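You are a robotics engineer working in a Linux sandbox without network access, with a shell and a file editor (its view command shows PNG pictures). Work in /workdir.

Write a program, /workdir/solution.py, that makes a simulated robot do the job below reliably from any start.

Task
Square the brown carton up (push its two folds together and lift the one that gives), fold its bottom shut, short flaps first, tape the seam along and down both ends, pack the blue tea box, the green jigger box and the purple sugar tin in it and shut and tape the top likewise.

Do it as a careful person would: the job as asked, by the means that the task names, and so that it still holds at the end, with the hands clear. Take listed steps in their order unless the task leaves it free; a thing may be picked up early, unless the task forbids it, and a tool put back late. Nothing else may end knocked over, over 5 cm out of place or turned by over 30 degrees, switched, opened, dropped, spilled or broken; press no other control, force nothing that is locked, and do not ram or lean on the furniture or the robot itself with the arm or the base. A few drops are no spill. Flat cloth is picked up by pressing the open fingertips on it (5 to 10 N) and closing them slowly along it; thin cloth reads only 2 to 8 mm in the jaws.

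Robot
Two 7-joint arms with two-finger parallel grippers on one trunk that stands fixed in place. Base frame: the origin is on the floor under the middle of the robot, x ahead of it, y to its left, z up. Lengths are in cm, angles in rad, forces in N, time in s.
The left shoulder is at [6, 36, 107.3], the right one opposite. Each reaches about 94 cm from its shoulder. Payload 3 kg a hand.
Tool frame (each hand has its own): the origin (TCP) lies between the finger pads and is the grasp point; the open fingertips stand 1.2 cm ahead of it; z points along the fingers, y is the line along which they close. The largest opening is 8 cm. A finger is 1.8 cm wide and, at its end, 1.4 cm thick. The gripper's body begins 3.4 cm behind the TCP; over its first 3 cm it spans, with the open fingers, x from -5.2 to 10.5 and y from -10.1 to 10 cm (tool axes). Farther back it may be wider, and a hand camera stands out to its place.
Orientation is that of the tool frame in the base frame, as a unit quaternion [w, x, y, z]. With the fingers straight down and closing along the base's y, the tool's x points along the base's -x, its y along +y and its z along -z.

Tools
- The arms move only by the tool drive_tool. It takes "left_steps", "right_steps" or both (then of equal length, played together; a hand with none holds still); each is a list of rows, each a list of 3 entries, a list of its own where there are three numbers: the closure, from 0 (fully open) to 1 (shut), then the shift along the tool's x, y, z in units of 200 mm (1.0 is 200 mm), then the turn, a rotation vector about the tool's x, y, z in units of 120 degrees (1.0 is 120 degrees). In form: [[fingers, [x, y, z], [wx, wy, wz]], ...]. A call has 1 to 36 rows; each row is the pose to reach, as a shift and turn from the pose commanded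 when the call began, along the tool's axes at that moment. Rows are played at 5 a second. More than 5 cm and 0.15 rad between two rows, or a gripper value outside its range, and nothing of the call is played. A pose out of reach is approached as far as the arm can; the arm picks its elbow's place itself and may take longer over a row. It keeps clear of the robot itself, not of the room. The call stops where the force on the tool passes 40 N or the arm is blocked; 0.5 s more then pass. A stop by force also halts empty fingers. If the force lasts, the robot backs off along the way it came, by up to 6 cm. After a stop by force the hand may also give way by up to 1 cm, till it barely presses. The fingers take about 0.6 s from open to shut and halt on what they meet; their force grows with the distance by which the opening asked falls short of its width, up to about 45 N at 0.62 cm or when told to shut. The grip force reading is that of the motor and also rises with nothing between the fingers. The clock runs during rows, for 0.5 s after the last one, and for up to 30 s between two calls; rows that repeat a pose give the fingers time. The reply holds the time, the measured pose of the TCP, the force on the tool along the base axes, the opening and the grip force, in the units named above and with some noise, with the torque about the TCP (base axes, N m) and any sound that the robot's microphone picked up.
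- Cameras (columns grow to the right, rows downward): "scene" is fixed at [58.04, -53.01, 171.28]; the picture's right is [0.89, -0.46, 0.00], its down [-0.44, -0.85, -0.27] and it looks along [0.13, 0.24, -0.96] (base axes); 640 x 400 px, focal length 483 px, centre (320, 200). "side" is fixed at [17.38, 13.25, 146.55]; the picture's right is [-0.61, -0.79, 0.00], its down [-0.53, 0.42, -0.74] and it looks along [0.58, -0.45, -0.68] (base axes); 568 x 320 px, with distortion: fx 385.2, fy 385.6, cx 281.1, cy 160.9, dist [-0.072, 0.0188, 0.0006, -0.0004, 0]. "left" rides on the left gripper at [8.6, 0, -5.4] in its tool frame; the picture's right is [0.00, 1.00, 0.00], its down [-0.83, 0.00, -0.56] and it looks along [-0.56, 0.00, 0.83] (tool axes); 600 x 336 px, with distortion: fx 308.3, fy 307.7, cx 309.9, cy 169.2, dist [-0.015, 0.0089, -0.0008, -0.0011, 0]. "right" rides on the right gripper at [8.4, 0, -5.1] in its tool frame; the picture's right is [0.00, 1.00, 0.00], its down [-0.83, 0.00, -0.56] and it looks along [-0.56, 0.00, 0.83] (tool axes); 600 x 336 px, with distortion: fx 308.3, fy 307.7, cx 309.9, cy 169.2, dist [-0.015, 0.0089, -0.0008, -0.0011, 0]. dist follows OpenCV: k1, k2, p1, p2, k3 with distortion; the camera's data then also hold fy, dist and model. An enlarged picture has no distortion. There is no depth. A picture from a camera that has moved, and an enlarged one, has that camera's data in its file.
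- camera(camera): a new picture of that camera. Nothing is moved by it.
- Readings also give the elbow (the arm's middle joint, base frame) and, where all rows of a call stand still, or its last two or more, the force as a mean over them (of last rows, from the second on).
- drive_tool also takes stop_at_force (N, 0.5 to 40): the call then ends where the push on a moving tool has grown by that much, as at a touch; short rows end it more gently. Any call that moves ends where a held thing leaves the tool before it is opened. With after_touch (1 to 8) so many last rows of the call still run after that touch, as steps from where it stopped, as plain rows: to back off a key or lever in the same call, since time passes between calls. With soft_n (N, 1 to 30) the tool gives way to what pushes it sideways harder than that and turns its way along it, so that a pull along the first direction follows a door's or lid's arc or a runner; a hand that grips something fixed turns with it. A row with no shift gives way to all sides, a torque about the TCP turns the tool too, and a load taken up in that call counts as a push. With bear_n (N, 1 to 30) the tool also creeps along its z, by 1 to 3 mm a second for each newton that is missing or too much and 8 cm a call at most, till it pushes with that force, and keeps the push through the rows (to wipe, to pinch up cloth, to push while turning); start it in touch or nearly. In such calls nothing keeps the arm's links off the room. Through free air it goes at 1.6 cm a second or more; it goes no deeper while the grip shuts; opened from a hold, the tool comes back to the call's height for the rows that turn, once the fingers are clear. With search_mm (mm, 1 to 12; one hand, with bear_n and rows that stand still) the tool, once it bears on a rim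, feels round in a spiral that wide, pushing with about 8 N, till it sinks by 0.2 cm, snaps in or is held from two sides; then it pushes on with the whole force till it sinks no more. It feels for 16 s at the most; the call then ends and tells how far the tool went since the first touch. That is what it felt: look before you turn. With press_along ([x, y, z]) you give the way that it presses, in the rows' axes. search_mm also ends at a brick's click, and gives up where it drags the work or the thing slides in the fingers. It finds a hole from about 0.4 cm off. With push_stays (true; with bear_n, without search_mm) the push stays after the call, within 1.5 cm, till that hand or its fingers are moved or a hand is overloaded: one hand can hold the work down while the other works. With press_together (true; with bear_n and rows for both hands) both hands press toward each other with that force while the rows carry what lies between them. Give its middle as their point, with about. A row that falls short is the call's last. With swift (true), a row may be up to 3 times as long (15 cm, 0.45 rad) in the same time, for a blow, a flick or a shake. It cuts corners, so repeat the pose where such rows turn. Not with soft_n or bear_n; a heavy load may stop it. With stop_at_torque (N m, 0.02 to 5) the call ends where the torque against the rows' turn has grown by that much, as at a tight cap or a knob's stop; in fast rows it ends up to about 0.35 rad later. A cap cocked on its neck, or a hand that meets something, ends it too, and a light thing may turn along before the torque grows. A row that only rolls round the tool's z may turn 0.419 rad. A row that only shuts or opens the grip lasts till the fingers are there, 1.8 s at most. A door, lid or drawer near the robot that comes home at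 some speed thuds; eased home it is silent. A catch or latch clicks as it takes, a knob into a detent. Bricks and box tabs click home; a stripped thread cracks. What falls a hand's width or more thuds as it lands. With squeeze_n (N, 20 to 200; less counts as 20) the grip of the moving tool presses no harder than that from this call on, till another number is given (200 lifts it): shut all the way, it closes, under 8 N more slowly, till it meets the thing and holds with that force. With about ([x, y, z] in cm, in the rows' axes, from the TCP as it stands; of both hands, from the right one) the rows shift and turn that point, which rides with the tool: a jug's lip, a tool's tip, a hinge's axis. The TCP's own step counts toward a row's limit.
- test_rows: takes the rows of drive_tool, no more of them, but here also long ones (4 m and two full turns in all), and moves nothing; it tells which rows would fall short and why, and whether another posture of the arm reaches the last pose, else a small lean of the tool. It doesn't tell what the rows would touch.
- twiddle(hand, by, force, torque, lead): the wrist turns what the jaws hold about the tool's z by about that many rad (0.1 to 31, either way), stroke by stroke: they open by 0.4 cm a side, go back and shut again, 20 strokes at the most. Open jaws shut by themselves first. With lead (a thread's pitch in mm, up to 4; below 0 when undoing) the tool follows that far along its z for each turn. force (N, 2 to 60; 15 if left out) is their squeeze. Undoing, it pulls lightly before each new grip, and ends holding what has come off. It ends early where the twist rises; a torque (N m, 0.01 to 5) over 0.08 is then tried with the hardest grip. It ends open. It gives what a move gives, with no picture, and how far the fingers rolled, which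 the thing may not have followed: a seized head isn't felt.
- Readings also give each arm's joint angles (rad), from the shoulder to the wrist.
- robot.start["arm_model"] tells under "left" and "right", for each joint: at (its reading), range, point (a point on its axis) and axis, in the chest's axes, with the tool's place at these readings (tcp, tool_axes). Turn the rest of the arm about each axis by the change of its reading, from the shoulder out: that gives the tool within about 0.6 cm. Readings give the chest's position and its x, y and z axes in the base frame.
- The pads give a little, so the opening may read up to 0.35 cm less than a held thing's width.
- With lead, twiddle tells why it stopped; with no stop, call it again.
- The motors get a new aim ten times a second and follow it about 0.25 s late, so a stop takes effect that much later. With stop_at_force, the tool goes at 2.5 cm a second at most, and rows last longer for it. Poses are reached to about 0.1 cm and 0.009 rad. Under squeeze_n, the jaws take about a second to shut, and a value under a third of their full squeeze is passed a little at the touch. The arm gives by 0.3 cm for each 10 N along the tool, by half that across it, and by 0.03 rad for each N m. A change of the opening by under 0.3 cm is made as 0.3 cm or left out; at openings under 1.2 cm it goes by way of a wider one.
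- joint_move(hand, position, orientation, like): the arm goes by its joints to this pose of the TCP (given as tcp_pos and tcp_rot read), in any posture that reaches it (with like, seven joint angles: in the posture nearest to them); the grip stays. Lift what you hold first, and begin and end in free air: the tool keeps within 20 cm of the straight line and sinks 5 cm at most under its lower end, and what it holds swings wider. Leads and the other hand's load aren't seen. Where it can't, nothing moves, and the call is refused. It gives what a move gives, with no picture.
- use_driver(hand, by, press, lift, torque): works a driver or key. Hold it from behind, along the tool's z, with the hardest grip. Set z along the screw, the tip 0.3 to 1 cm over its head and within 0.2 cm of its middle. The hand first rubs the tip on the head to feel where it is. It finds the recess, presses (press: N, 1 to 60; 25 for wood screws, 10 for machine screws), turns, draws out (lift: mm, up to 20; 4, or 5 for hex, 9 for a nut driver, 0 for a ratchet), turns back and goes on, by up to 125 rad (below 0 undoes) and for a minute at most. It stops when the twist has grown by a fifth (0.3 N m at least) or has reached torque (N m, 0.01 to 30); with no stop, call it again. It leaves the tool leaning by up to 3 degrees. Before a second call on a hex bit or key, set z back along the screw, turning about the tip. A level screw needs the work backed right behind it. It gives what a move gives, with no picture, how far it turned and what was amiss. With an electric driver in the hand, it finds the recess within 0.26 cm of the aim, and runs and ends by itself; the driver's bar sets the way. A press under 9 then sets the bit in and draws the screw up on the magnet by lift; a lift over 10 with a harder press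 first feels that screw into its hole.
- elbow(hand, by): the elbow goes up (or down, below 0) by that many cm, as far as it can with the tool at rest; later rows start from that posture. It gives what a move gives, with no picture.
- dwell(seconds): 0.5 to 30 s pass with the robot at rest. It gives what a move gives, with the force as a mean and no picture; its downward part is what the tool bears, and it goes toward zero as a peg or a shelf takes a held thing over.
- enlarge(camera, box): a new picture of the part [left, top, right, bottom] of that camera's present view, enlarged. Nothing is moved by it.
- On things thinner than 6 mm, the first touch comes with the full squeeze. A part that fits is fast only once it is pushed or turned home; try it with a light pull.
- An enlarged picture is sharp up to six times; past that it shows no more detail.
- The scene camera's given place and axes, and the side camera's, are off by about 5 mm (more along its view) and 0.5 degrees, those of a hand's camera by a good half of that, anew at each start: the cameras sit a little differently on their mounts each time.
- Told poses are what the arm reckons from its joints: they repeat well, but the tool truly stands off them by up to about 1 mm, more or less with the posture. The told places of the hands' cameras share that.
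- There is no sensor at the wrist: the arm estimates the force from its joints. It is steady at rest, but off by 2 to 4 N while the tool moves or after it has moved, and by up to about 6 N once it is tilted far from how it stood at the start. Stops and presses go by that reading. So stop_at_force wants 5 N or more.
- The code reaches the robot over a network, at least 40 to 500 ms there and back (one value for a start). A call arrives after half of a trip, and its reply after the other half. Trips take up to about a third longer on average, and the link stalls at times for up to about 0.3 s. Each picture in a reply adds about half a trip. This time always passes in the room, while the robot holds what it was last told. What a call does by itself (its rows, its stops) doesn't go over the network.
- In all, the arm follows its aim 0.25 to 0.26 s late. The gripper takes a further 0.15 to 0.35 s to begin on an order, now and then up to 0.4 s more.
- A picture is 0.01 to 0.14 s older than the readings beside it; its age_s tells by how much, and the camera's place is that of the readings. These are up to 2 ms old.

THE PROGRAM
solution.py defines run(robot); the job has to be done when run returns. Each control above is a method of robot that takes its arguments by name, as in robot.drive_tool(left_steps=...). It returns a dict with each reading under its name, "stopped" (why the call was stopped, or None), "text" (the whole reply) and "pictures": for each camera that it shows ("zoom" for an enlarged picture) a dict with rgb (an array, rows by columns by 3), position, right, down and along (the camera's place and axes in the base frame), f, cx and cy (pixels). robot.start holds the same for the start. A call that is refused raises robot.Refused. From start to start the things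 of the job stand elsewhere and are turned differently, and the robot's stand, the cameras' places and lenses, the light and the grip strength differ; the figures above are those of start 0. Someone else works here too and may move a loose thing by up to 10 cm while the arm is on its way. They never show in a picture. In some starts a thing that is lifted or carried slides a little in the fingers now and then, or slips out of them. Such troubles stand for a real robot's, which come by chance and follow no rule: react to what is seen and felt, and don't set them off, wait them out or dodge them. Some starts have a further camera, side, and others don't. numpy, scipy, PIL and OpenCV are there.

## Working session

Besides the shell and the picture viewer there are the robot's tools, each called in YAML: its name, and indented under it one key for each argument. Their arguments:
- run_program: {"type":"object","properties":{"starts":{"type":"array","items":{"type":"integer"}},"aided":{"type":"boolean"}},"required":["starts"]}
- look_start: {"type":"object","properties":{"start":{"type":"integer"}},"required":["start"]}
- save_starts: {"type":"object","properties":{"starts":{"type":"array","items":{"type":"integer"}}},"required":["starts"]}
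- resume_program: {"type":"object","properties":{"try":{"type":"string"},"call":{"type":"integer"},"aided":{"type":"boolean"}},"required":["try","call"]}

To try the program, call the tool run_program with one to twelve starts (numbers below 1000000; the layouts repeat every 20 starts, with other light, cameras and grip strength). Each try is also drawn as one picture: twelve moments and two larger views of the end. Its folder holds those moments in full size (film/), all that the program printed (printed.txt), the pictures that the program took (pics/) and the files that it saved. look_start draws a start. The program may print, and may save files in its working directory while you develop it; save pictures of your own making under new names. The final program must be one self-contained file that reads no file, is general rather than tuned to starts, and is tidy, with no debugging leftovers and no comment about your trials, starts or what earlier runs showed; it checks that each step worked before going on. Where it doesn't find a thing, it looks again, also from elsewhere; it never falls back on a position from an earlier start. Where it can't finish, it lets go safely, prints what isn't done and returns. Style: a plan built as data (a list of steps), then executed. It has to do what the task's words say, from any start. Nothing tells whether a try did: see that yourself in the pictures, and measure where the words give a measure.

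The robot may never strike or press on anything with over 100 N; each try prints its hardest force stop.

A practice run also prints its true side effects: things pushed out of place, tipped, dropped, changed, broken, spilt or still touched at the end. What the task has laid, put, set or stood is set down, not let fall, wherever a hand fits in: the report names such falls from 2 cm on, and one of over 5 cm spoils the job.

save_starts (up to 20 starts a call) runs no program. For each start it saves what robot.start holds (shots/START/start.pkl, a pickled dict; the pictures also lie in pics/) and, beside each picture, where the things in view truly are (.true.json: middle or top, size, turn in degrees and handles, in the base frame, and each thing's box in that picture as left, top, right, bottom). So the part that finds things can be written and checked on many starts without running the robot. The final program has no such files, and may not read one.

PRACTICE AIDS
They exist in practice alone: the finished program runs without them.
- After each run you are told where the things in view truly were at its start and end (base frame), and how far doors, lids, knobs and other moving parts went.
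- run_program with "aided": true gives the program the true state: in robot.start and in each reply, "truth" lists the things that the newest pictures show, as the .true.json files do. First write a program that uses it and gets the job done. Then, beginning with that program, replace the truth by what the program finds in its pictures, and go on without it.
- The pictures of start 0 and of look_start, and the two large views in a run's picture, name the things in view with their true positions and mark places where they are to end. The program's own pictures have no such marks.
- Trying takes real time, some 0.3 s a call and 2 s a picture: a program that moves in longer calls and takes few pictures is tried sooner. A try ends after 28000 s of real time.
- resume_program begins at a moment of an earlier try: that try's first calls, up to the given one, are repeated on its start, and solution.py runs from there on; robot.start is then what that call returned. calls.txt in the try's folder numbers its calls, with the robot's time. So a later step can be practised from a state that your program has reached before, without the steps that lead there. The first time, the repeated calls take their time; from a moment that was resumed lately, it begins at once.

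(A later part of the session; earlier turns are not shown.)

View /workdir/v/m.png

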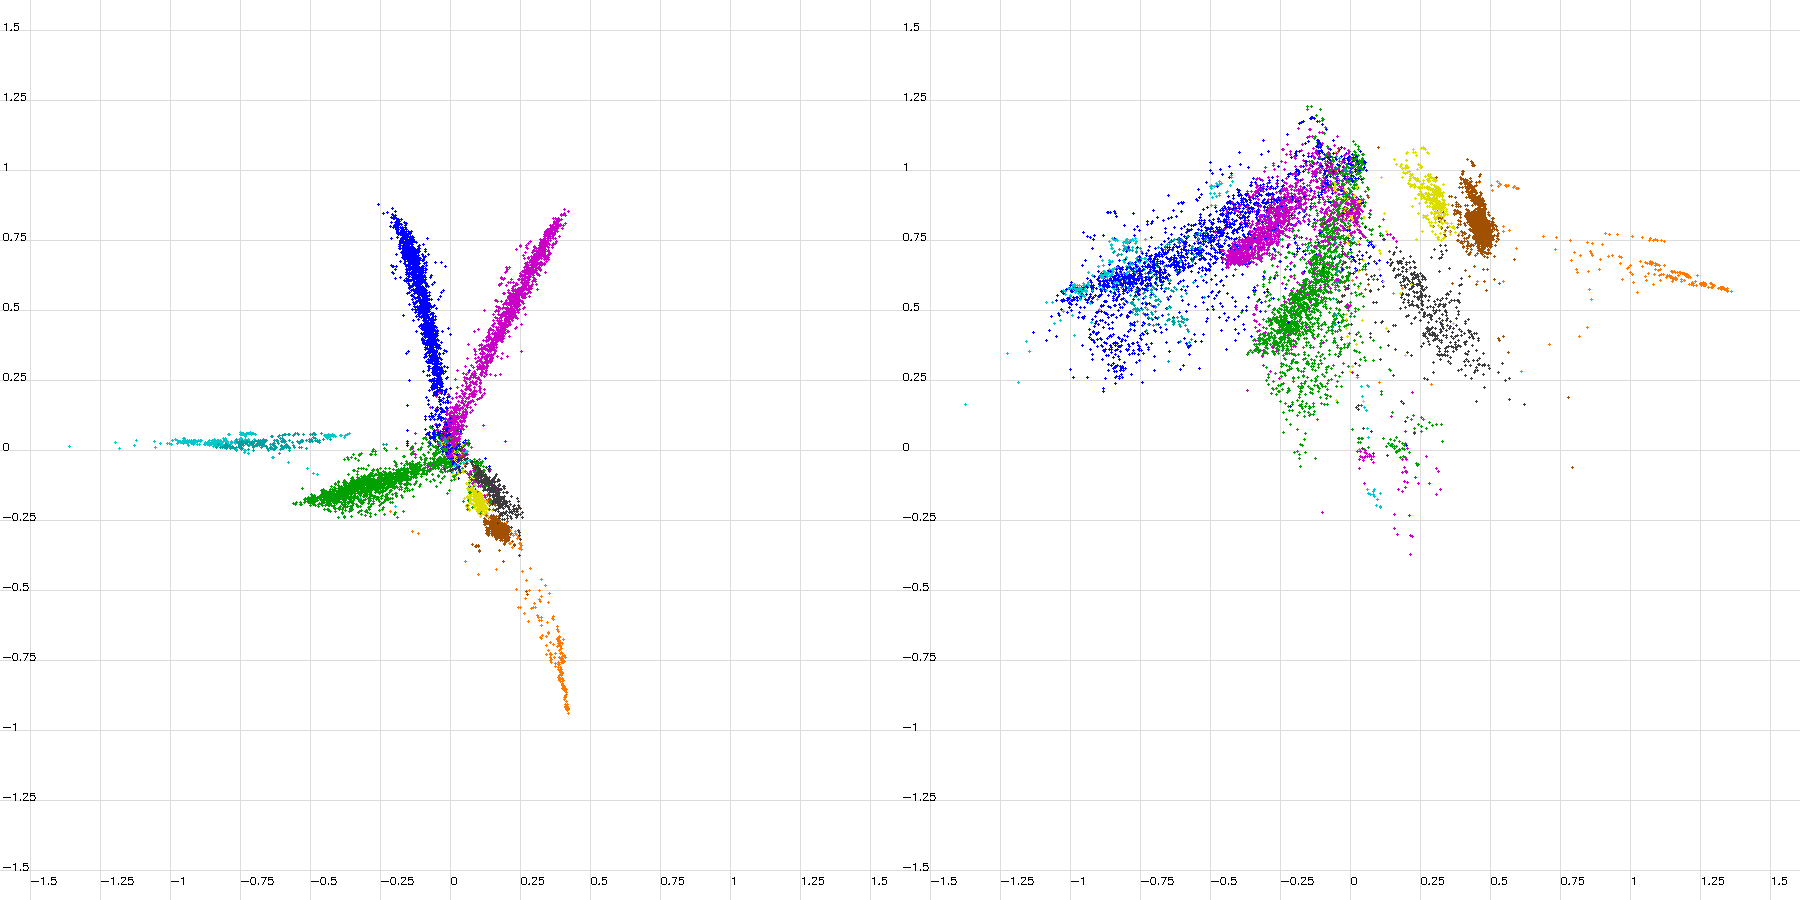

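```bash
cd /workdir; ls; wc -l prog/*
```

```text
build
dry.py
gam.py
lay.py
log.py
mk
mont.py
pics
prog
runs
shots
solution.py
src
start0
tools.py
v
  129 prog/a_geom.py
  213 prog/b_rig.py
   36 prog/c_aided.py
  609 prog/d_job.py
   48 prog/z_dev.py
 1035 total
```

```bash
cd /workdir; cat prog/a_geom.py prog/b_rig.py
```

```text
"""Squares a flat carton up, shuts and tapes its bottom, packs three things and shuts and tapes its top."""
import itertools
import math

import cv2
import numpy as np
from scipy.optimize import least_squares
from scipy.spatial.transform import Rotation

# ---------------------------------------------------------------- geometry (cm, degrees, N)

X, Y, Z = np.eye(3)
TABLE = 74.0
HANDS = ('left', 'right')
SIDE = {'left': -1, 'right': 1}


def vec(*parts):
    return np.array(parts, float)


def unit(v):
    return np.asarray(v, float) / np.linalg.norm(v)


def sind(angle):
    return math.sin(math.radians(angle))


def cosd(angle):
    return math.cos(math.radians(angle))


def wrap(angle, period=360):
    return (angle + period / 2) % period - period / 2


def heading(yaw):
    return vec(cosd(yaw), sind(yaw), 0)


def bearing(v):
    return math.degrees(math.atan2(v[1], v[0]))


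def spin(rotvec):
    return cv2.Rodrigues(np.asarray(rotvec, float))[0]


def rotvec_of(R):
    return Rotation.from_matrix(R).as_rotvec()


def rot(axis, angle):
    return spin(unit(axis) * math.radians(angle))


def frame(z, x):
    """The tool's axes, fingers along z and the camera's side toward x."""
    z = unit(z)
    x = unit(x - z * (x @ z))
    return np.column_stack([x, np.cross(z, x), z])


def upright(yaw, pitch=0.0, roll=0.0):
    """Fingers down and the camera toward yaw; pitch swings the fingers toward the camera's side, roll across."""
    return frame(-Z, heading(yaw)) @ rot(Y, pitch) @ rot(X, roll)


def facing(side, across, slope, camera, roll=0.0):
    """One of two hands that point at each other along `across`, sloping down; camera 1 is above, -1 below."""
    up = rot(across, -roll) @ Z
    inward = -side * across
    return frame(inward * cosd(slope) - up * sind(slope), camera * (up * cosd(slope) + inward * sind(slope)))


class Place:
    """A position and a turn on the table."""

    def __init__(self, x, y, yaw):
        self.c, self.yaw = vec(x, y, TABLE), yaw
        self.ex, self.ey = heading(yaw), heading(yaw + 90)

    def at(self, x=0.0, y=0.0, z=0.0):
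        return self.c + x * self.ex + y * self.ey + z * Z

    def shifted(self, x=0.0, y=0.0, turn=0.0):
        return Place(*self.at(x, y)[:2], self.yaw + turn)

    def toward(self, other, share):
        return Place(*(self.c + (other.c - self.c) * share)[:2], self.yaw + wrap(other.yaw - self.yaw) * share)

    def distance(self, other):
        return float(np.linalg.norm(self.c - other.c))

    def near(self, other, cm, degrees, period=360):
        return self.distance(other) <= cm and abs(wrap(self.yaw - other.yaw, period)) <= degrees

    def __repr__(self):
        return '(%.2f, %.2f, %.1f deg)' % (self.c[0], self.c[1], self.yaw)


# The fingers: the tips stand ahead of the TCP, and have this half width and this thickness.
TIP, TIP_HALF, TIP_THICK = 1.24, 0.9, 1.4

# The carton: half its outer length and width, the board, and its shut end's height above the table.
HALF_LENGTH, HALF_WIDTH, BOARD = 9.85, 6.85, 0.35
LONG_PANEL, SHORT_PANEL = 19.0, 13.0
BOTTOM_UP, TOP_UP = 16.88, 10.5
# Each pair of flaps: the hinges' distance from the middle, their depth under the shut end, the flaps' length.
FLAPS = {'short': (9.67, 0.58, 5.9), 'long': (6.67, 0.18, 6.6)}

# The things to pack: length, width and height.
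BLUE, GREEN, TIN = 'blue tea box', 'green jigger box', 'purple sugar tin'
SIZES = {BLUE: (9.5, 5.0, 4.2), GREEN: (9.0, 4.4, 4.2), TIN: (5.6, 5.6, 4.0)}

# The tape gun as it lies, x from the handle toward the roller: where it is held, and the roller's axis.
GUN_GRASP, GUN_ROLLER = vec(-5.0, -1.75, 2.9), vec(14.15, -4.9, 2.9)
ROLLER_RADIUS, HANDLE_WIDTH = 1.35, 2.2


class Trouble(Exception):
    """A step did not go as it should."""


def need(condition, complaint):
    if not condition:
        raise Trouble(complaint)


# ---------------------------------------------------------------- the arms

class Arm:
    """The joint model of one arm."""

    def __init__(self, model, chest):
        self.zero = np.array(model['at'])
        self.low, self.high = np.array(model['range']).T
        self.points = np.array(model['point']) + chest
        self.axes = np.array([unit(axis) for axis in model['axis']])
        self.tcp = np.array(model['tcp']) + chest
        self.R = Rotation.from_matrix(np.array(model['tool_axes']).T).as_matrix()
        self.shoulder = self.points[1]
        wrist = self.R.T @ (self.points[5] - self.tcp)
        self.wrist_back, self.wrist_aside = -wrist[2], math.hypot(*wrist[:2])

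    def forward(self, q):
        R, t = np.eye(3), np.zeros(3)
        points, axes = np.empty((7, 3)), np.empty((7, 3))
        for i in range(7):
            points[i], axes[i] = R @ self.points[i] + t, R @ self.axes[i]
            R = R @ spin(self.axes[i] * (q[i] - self.zero[i]))
            t = points[i] - R @ self.points[i]
        return R @ self.tcp + t, R @ self.R, points, axes

    def solve(self, p, R, q, margin=0.1, free=(1, 1, 1, 1, 1, 1, 1)):
        """Joint angles near q that bring the tool to this pose, and by how much they miss it."""
        low, high = self.low + margin, self.high - margin
        for _ in range(30):
            now, turned, points, axes = self.forward(q)
            error = np.r_[(p - now) / 30, rotvec_of(R @ turned.T)]
            if np.linalg.norm(error) < 1e-3:
                break
            J = np.vstack([np.cross(axes, now - points).T / 30, axes.T]) * free
            for _ in range(2):
                step = J.T @ np.linalg.solve(J @ J.T + 2e-3 * np.eye(6), error)
                J = J * ~(((q <= low) & (step < 0)) | ((q >= high) & (step > 0)))
            q = np.clip(q + step * min(1.0, 0.4 / (np.abs(step).max() + 1e-9)), low, high)
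        return q, 30 * np.linalg.norm(error)

    def posture(self, p, R):
        """Joint angles for this pose with the elbow up, or None."""
        toward = bearing(p - R[:, 2] * self.wrist_back - self.shoulder) - bearing(self.tcp - self.shoulder)
        swing = self.zero[0] + self.zero[2] + self.axes[0][2] * math.radians(toward)
        for roll in (0.0, -2.6, 1.5):
            q, miss = self.solve(p, R, vec(swing, 0.6, 0, 1.6, 0, 1.1, roll), 0.15, (1, 1, 0, 1, 1, 1, 1))
            if miss < 0.2:
                return q
        return None

    def spare(self, p, R):
        """How much reach is left at this pose."""
        d = R.T @ (self.shoulder - p)
        return 71.6 - math.hypot(d[2] + self.wrist_back, math.hypot(*d[:2]) - self.wrist_aside)


class Rig:
    """Both arms, moved through way points in the base frame."""

    REST = {'left': vec(46, 30, 106), 'right': vec(44, -46, 106)}

    def __init__(self, robot):
        self.robot, self.reply = robot, robot.start
        chest = np.array(robot.start['chest position'])
        self.arm = {h: Arm(robot.start['arm_model'][h], chest) for h in HANDS}
        self.aim = {h: self.pose(h) for h in HANDS}
        self.closure = {h: 1 - self.width(h) / 8 for h in HANDS}
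        self.sounds = []

    def pose(self, hand):
        w, x, y, z = self.reply[hand + '_tcp_rot']
        return np.array(self.reply[hand + '_tcp_pos'], float), Rotation.from_quat([x, y, z, w]).as_matrix()

    def force(self, hand):
        return np.array(self.reply[hand + '_force'], float)

    def torque(self, hand):
        return np.array(self.reply[hand + '_torque'], float)

    def width(self, hand):
        return self.reply[hand + '_width']

    def joints(self, hand):
        return np.array(self.reply[hand + '_joint angles'], float)

    def note(self, reply):
        self.reply = reply
        if reply.get('heard'):
            self.sounds.append(str(reply['heard']))

    def heard(self, sound):
        return any(sound in s for s in self.sounds)

    def rows(self, paths, step, turn):
        """Cuts way points (position, axes, closure; None keeps the last) into rows that all hands play together."""
        last = {h: (*self.aim[h], self.closure[h]) for h in paths}
        rows = {h: [] for h in paths}
        for points in zip(*paths.values()):
            goal = {h: tuple(old if new is None else new for old, new in zip(last[h], (*point, None, None)))
                    for h, point in zip(paths, points)}
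            moves = {h: (goal[h][0] - last[h][0], rotvec_of(last[h][1].T @ goal[h][1])) for h in paths}
            count = max(max(1, math.ceil(np.linalg.norm(d) / step), math.ceil(np.linalg.norm(w) / turn))
                        for d, w in moves.values())
            for h, (d, w) in moves.items():
                rows[h] += [(last[h][0] + d * k / count, last[h][1] @ spin(w * k / count), goal[h][2])
                            for k in range(1, count + 1)]
            last = goal
        return rows

    def play(self, paths, step=4.0, turn=0.13, **options):
        """Plays the paths. False if a touch that was asked for ended them; any other stop is trouble."""
        rows = self.rows(paths, step, turn)
        for first in range(0, len(next(iter(rows.values()))), 36):
            part = {h: rows[h][first:first + 36] for h in rows}
            steps = {}
            for h in part:
                p0, R0 = self.aim[h]
                steps[h + '_steps'] = [[float(np.clip(closure, 0, 1)), (R0.T @ (p - p0) / 20).tolist(),
                                        (rotvec_of(R0.T @ R) / math.radians(120)).tolist()]
                                       for p, R, closure in part[h]]
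            self.note(self.robot.drive_tool(**steps, **options))
            stopped, short = self.reply['stopped'], False
            for h in part:
                p, R, self.closure[h] = part[h][-1]
                now = self.pose(h)
                off = np.linalg.norm(now[0] - p) > 2.2 or np.linalg.norm(rotvec_of(now[1].T @ R)) > 0.12
                self.aim[h] = now if stopped or off else (p, R)
                short |= off
            if stopped:
                need('stop_at_force' in options, 'a move was stopped: %s' % stopped)
                return False
            need(not short, 'an arm fell short of its aim')
        return True

    def go(self, hand, p=None, R=None, closure=None, **options):
        return self.play({hand: [(p, R, closure)]}, **options)

    def shift(self, hand, by, **options):
        return self.go(hand, self.aim[hand][0] + by, **options)

    def both(self, pose, stations, **options):
        """Plays pose(side, *station) on both hands."""
        return self.play({h: [pose(SIDE[h], *np.atleast_1d(s)) for s in stations] for h in HANDS}, **options)

    def jaws(self, hand, closure, rows=3, **options):
        self.play({hand: [(None, None, closure)] * rows}, **options)

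    def wait(self, seconds):
        self.note(self.robot.dwell(seconds=seconds))

    def route(self, hand, p, R, count=12):
        """A straight way to a pose, on which the wrist turns as its joints allow."""
        arm, start, q0 = self.arm[hand], self.aim[hand][0], self.joints(hand)
        q1 = arm.posture(p, R)
        need(q1 is not None, 'the %s arm does not reach there' % hand)
        return [(start + (p - start) * k, arm.forward(q0 + (q1 - q0) * k)[1])
                for k in np.linspace(0, 1, count + 1)[1:-1]] + [(p, R)]

    def travel(self, goals, closure=None):
        """Takes each hand through free air to its pose, and raises an elbow that has strayed."""
        self.play({h: [(*pose, closure) for pose in self.route(h, *goals[h])] for h in goals})
        for h in goals:
            if abs(self.joints(h)[2]) > 0.3:
                self.note(self.robot.elbow(hand=h, by=20))

    def above(self, hand, p, R, height):
        """The pose lifted to this height above the table, drawn in where the reach runs out."""
        p = vec(p[0], p[1], max(p[2], TABLE + height))
        while self.arm[hand].spare(p, R) < 0.3 and p[0] > 50:
            p = p + unit((self.arm[hand].shoulder - p) * (1, 1, 0)) * 0.5
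        return p, R

    def rise(self, hands, height):
        paths = {h: [self.above(h, *self.aim[h], height)] for h in hands if self.aim[h][0][2] < TABLE + height - 0.1}
        if paths:
            self.play(paths)

    def rest(self, hands=HANDS):
        """Takes the hands up and out of the way, fingers down."""
        hands = [h for h in hands if np.linalg.norm(self.aim[h][0] - self.REST[h]) > 0.5]
        if hands:
            self.rise(hands, 27)
            self.travel({h: (self.REST[h], upright(180)) for h in hands})

    def within_reach(self, hand, p, R):
        """The pose, leaning away from the shoulder as little as the reach demands."""
        across = np.cross(p - self.arm[hand].shoulder, Z)
        for lean in range(0, 25, 3):
            leaning = rot(across, lean) @ R
            if self.arm[hand].spare(p, leaning) > 0.6:
                break
        return p, leaning

    def forces(self):
        return {h: self.force(h) for h in HANDS}

    def push(self, hand, direction, free):
        """How hard a hand pushes this way, against the readings taken before the touch."""
        return float((free[hand] - self.force(hand)) @ direction)

    def bear(self, hands, direction, free, wanted, give=0.04, limit=1.2):
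        """Moves hands that are in touch, or nearly, till each pushes with about the wanted force; gives how far."""
        moved = dict.fromkeys(hands, 0.0)
        for _ in range(5):
            lack = {h: wanted - self.push(h, direction, free) for h in hands}
            if all(-0.5 * wanted < n < 0.2 * wanted for n in lack.values()):
                break
            by = {h: np.clip(moved[h] + np.clip(lack[h] * give, -0.4, 0.4), -limit, limit) - moved[h] for h in hands}
            self.play({h: [(self.aim[h][0] + direction * by[h],)] for h in hands}, step=0.2)
            moved = {h: moved[h] + by[h] for h in hands}
        need(all(self.push(h, direction, free) > 0.4 * wanted for h in hands), 'nothing is there to press on')
        return moved
```

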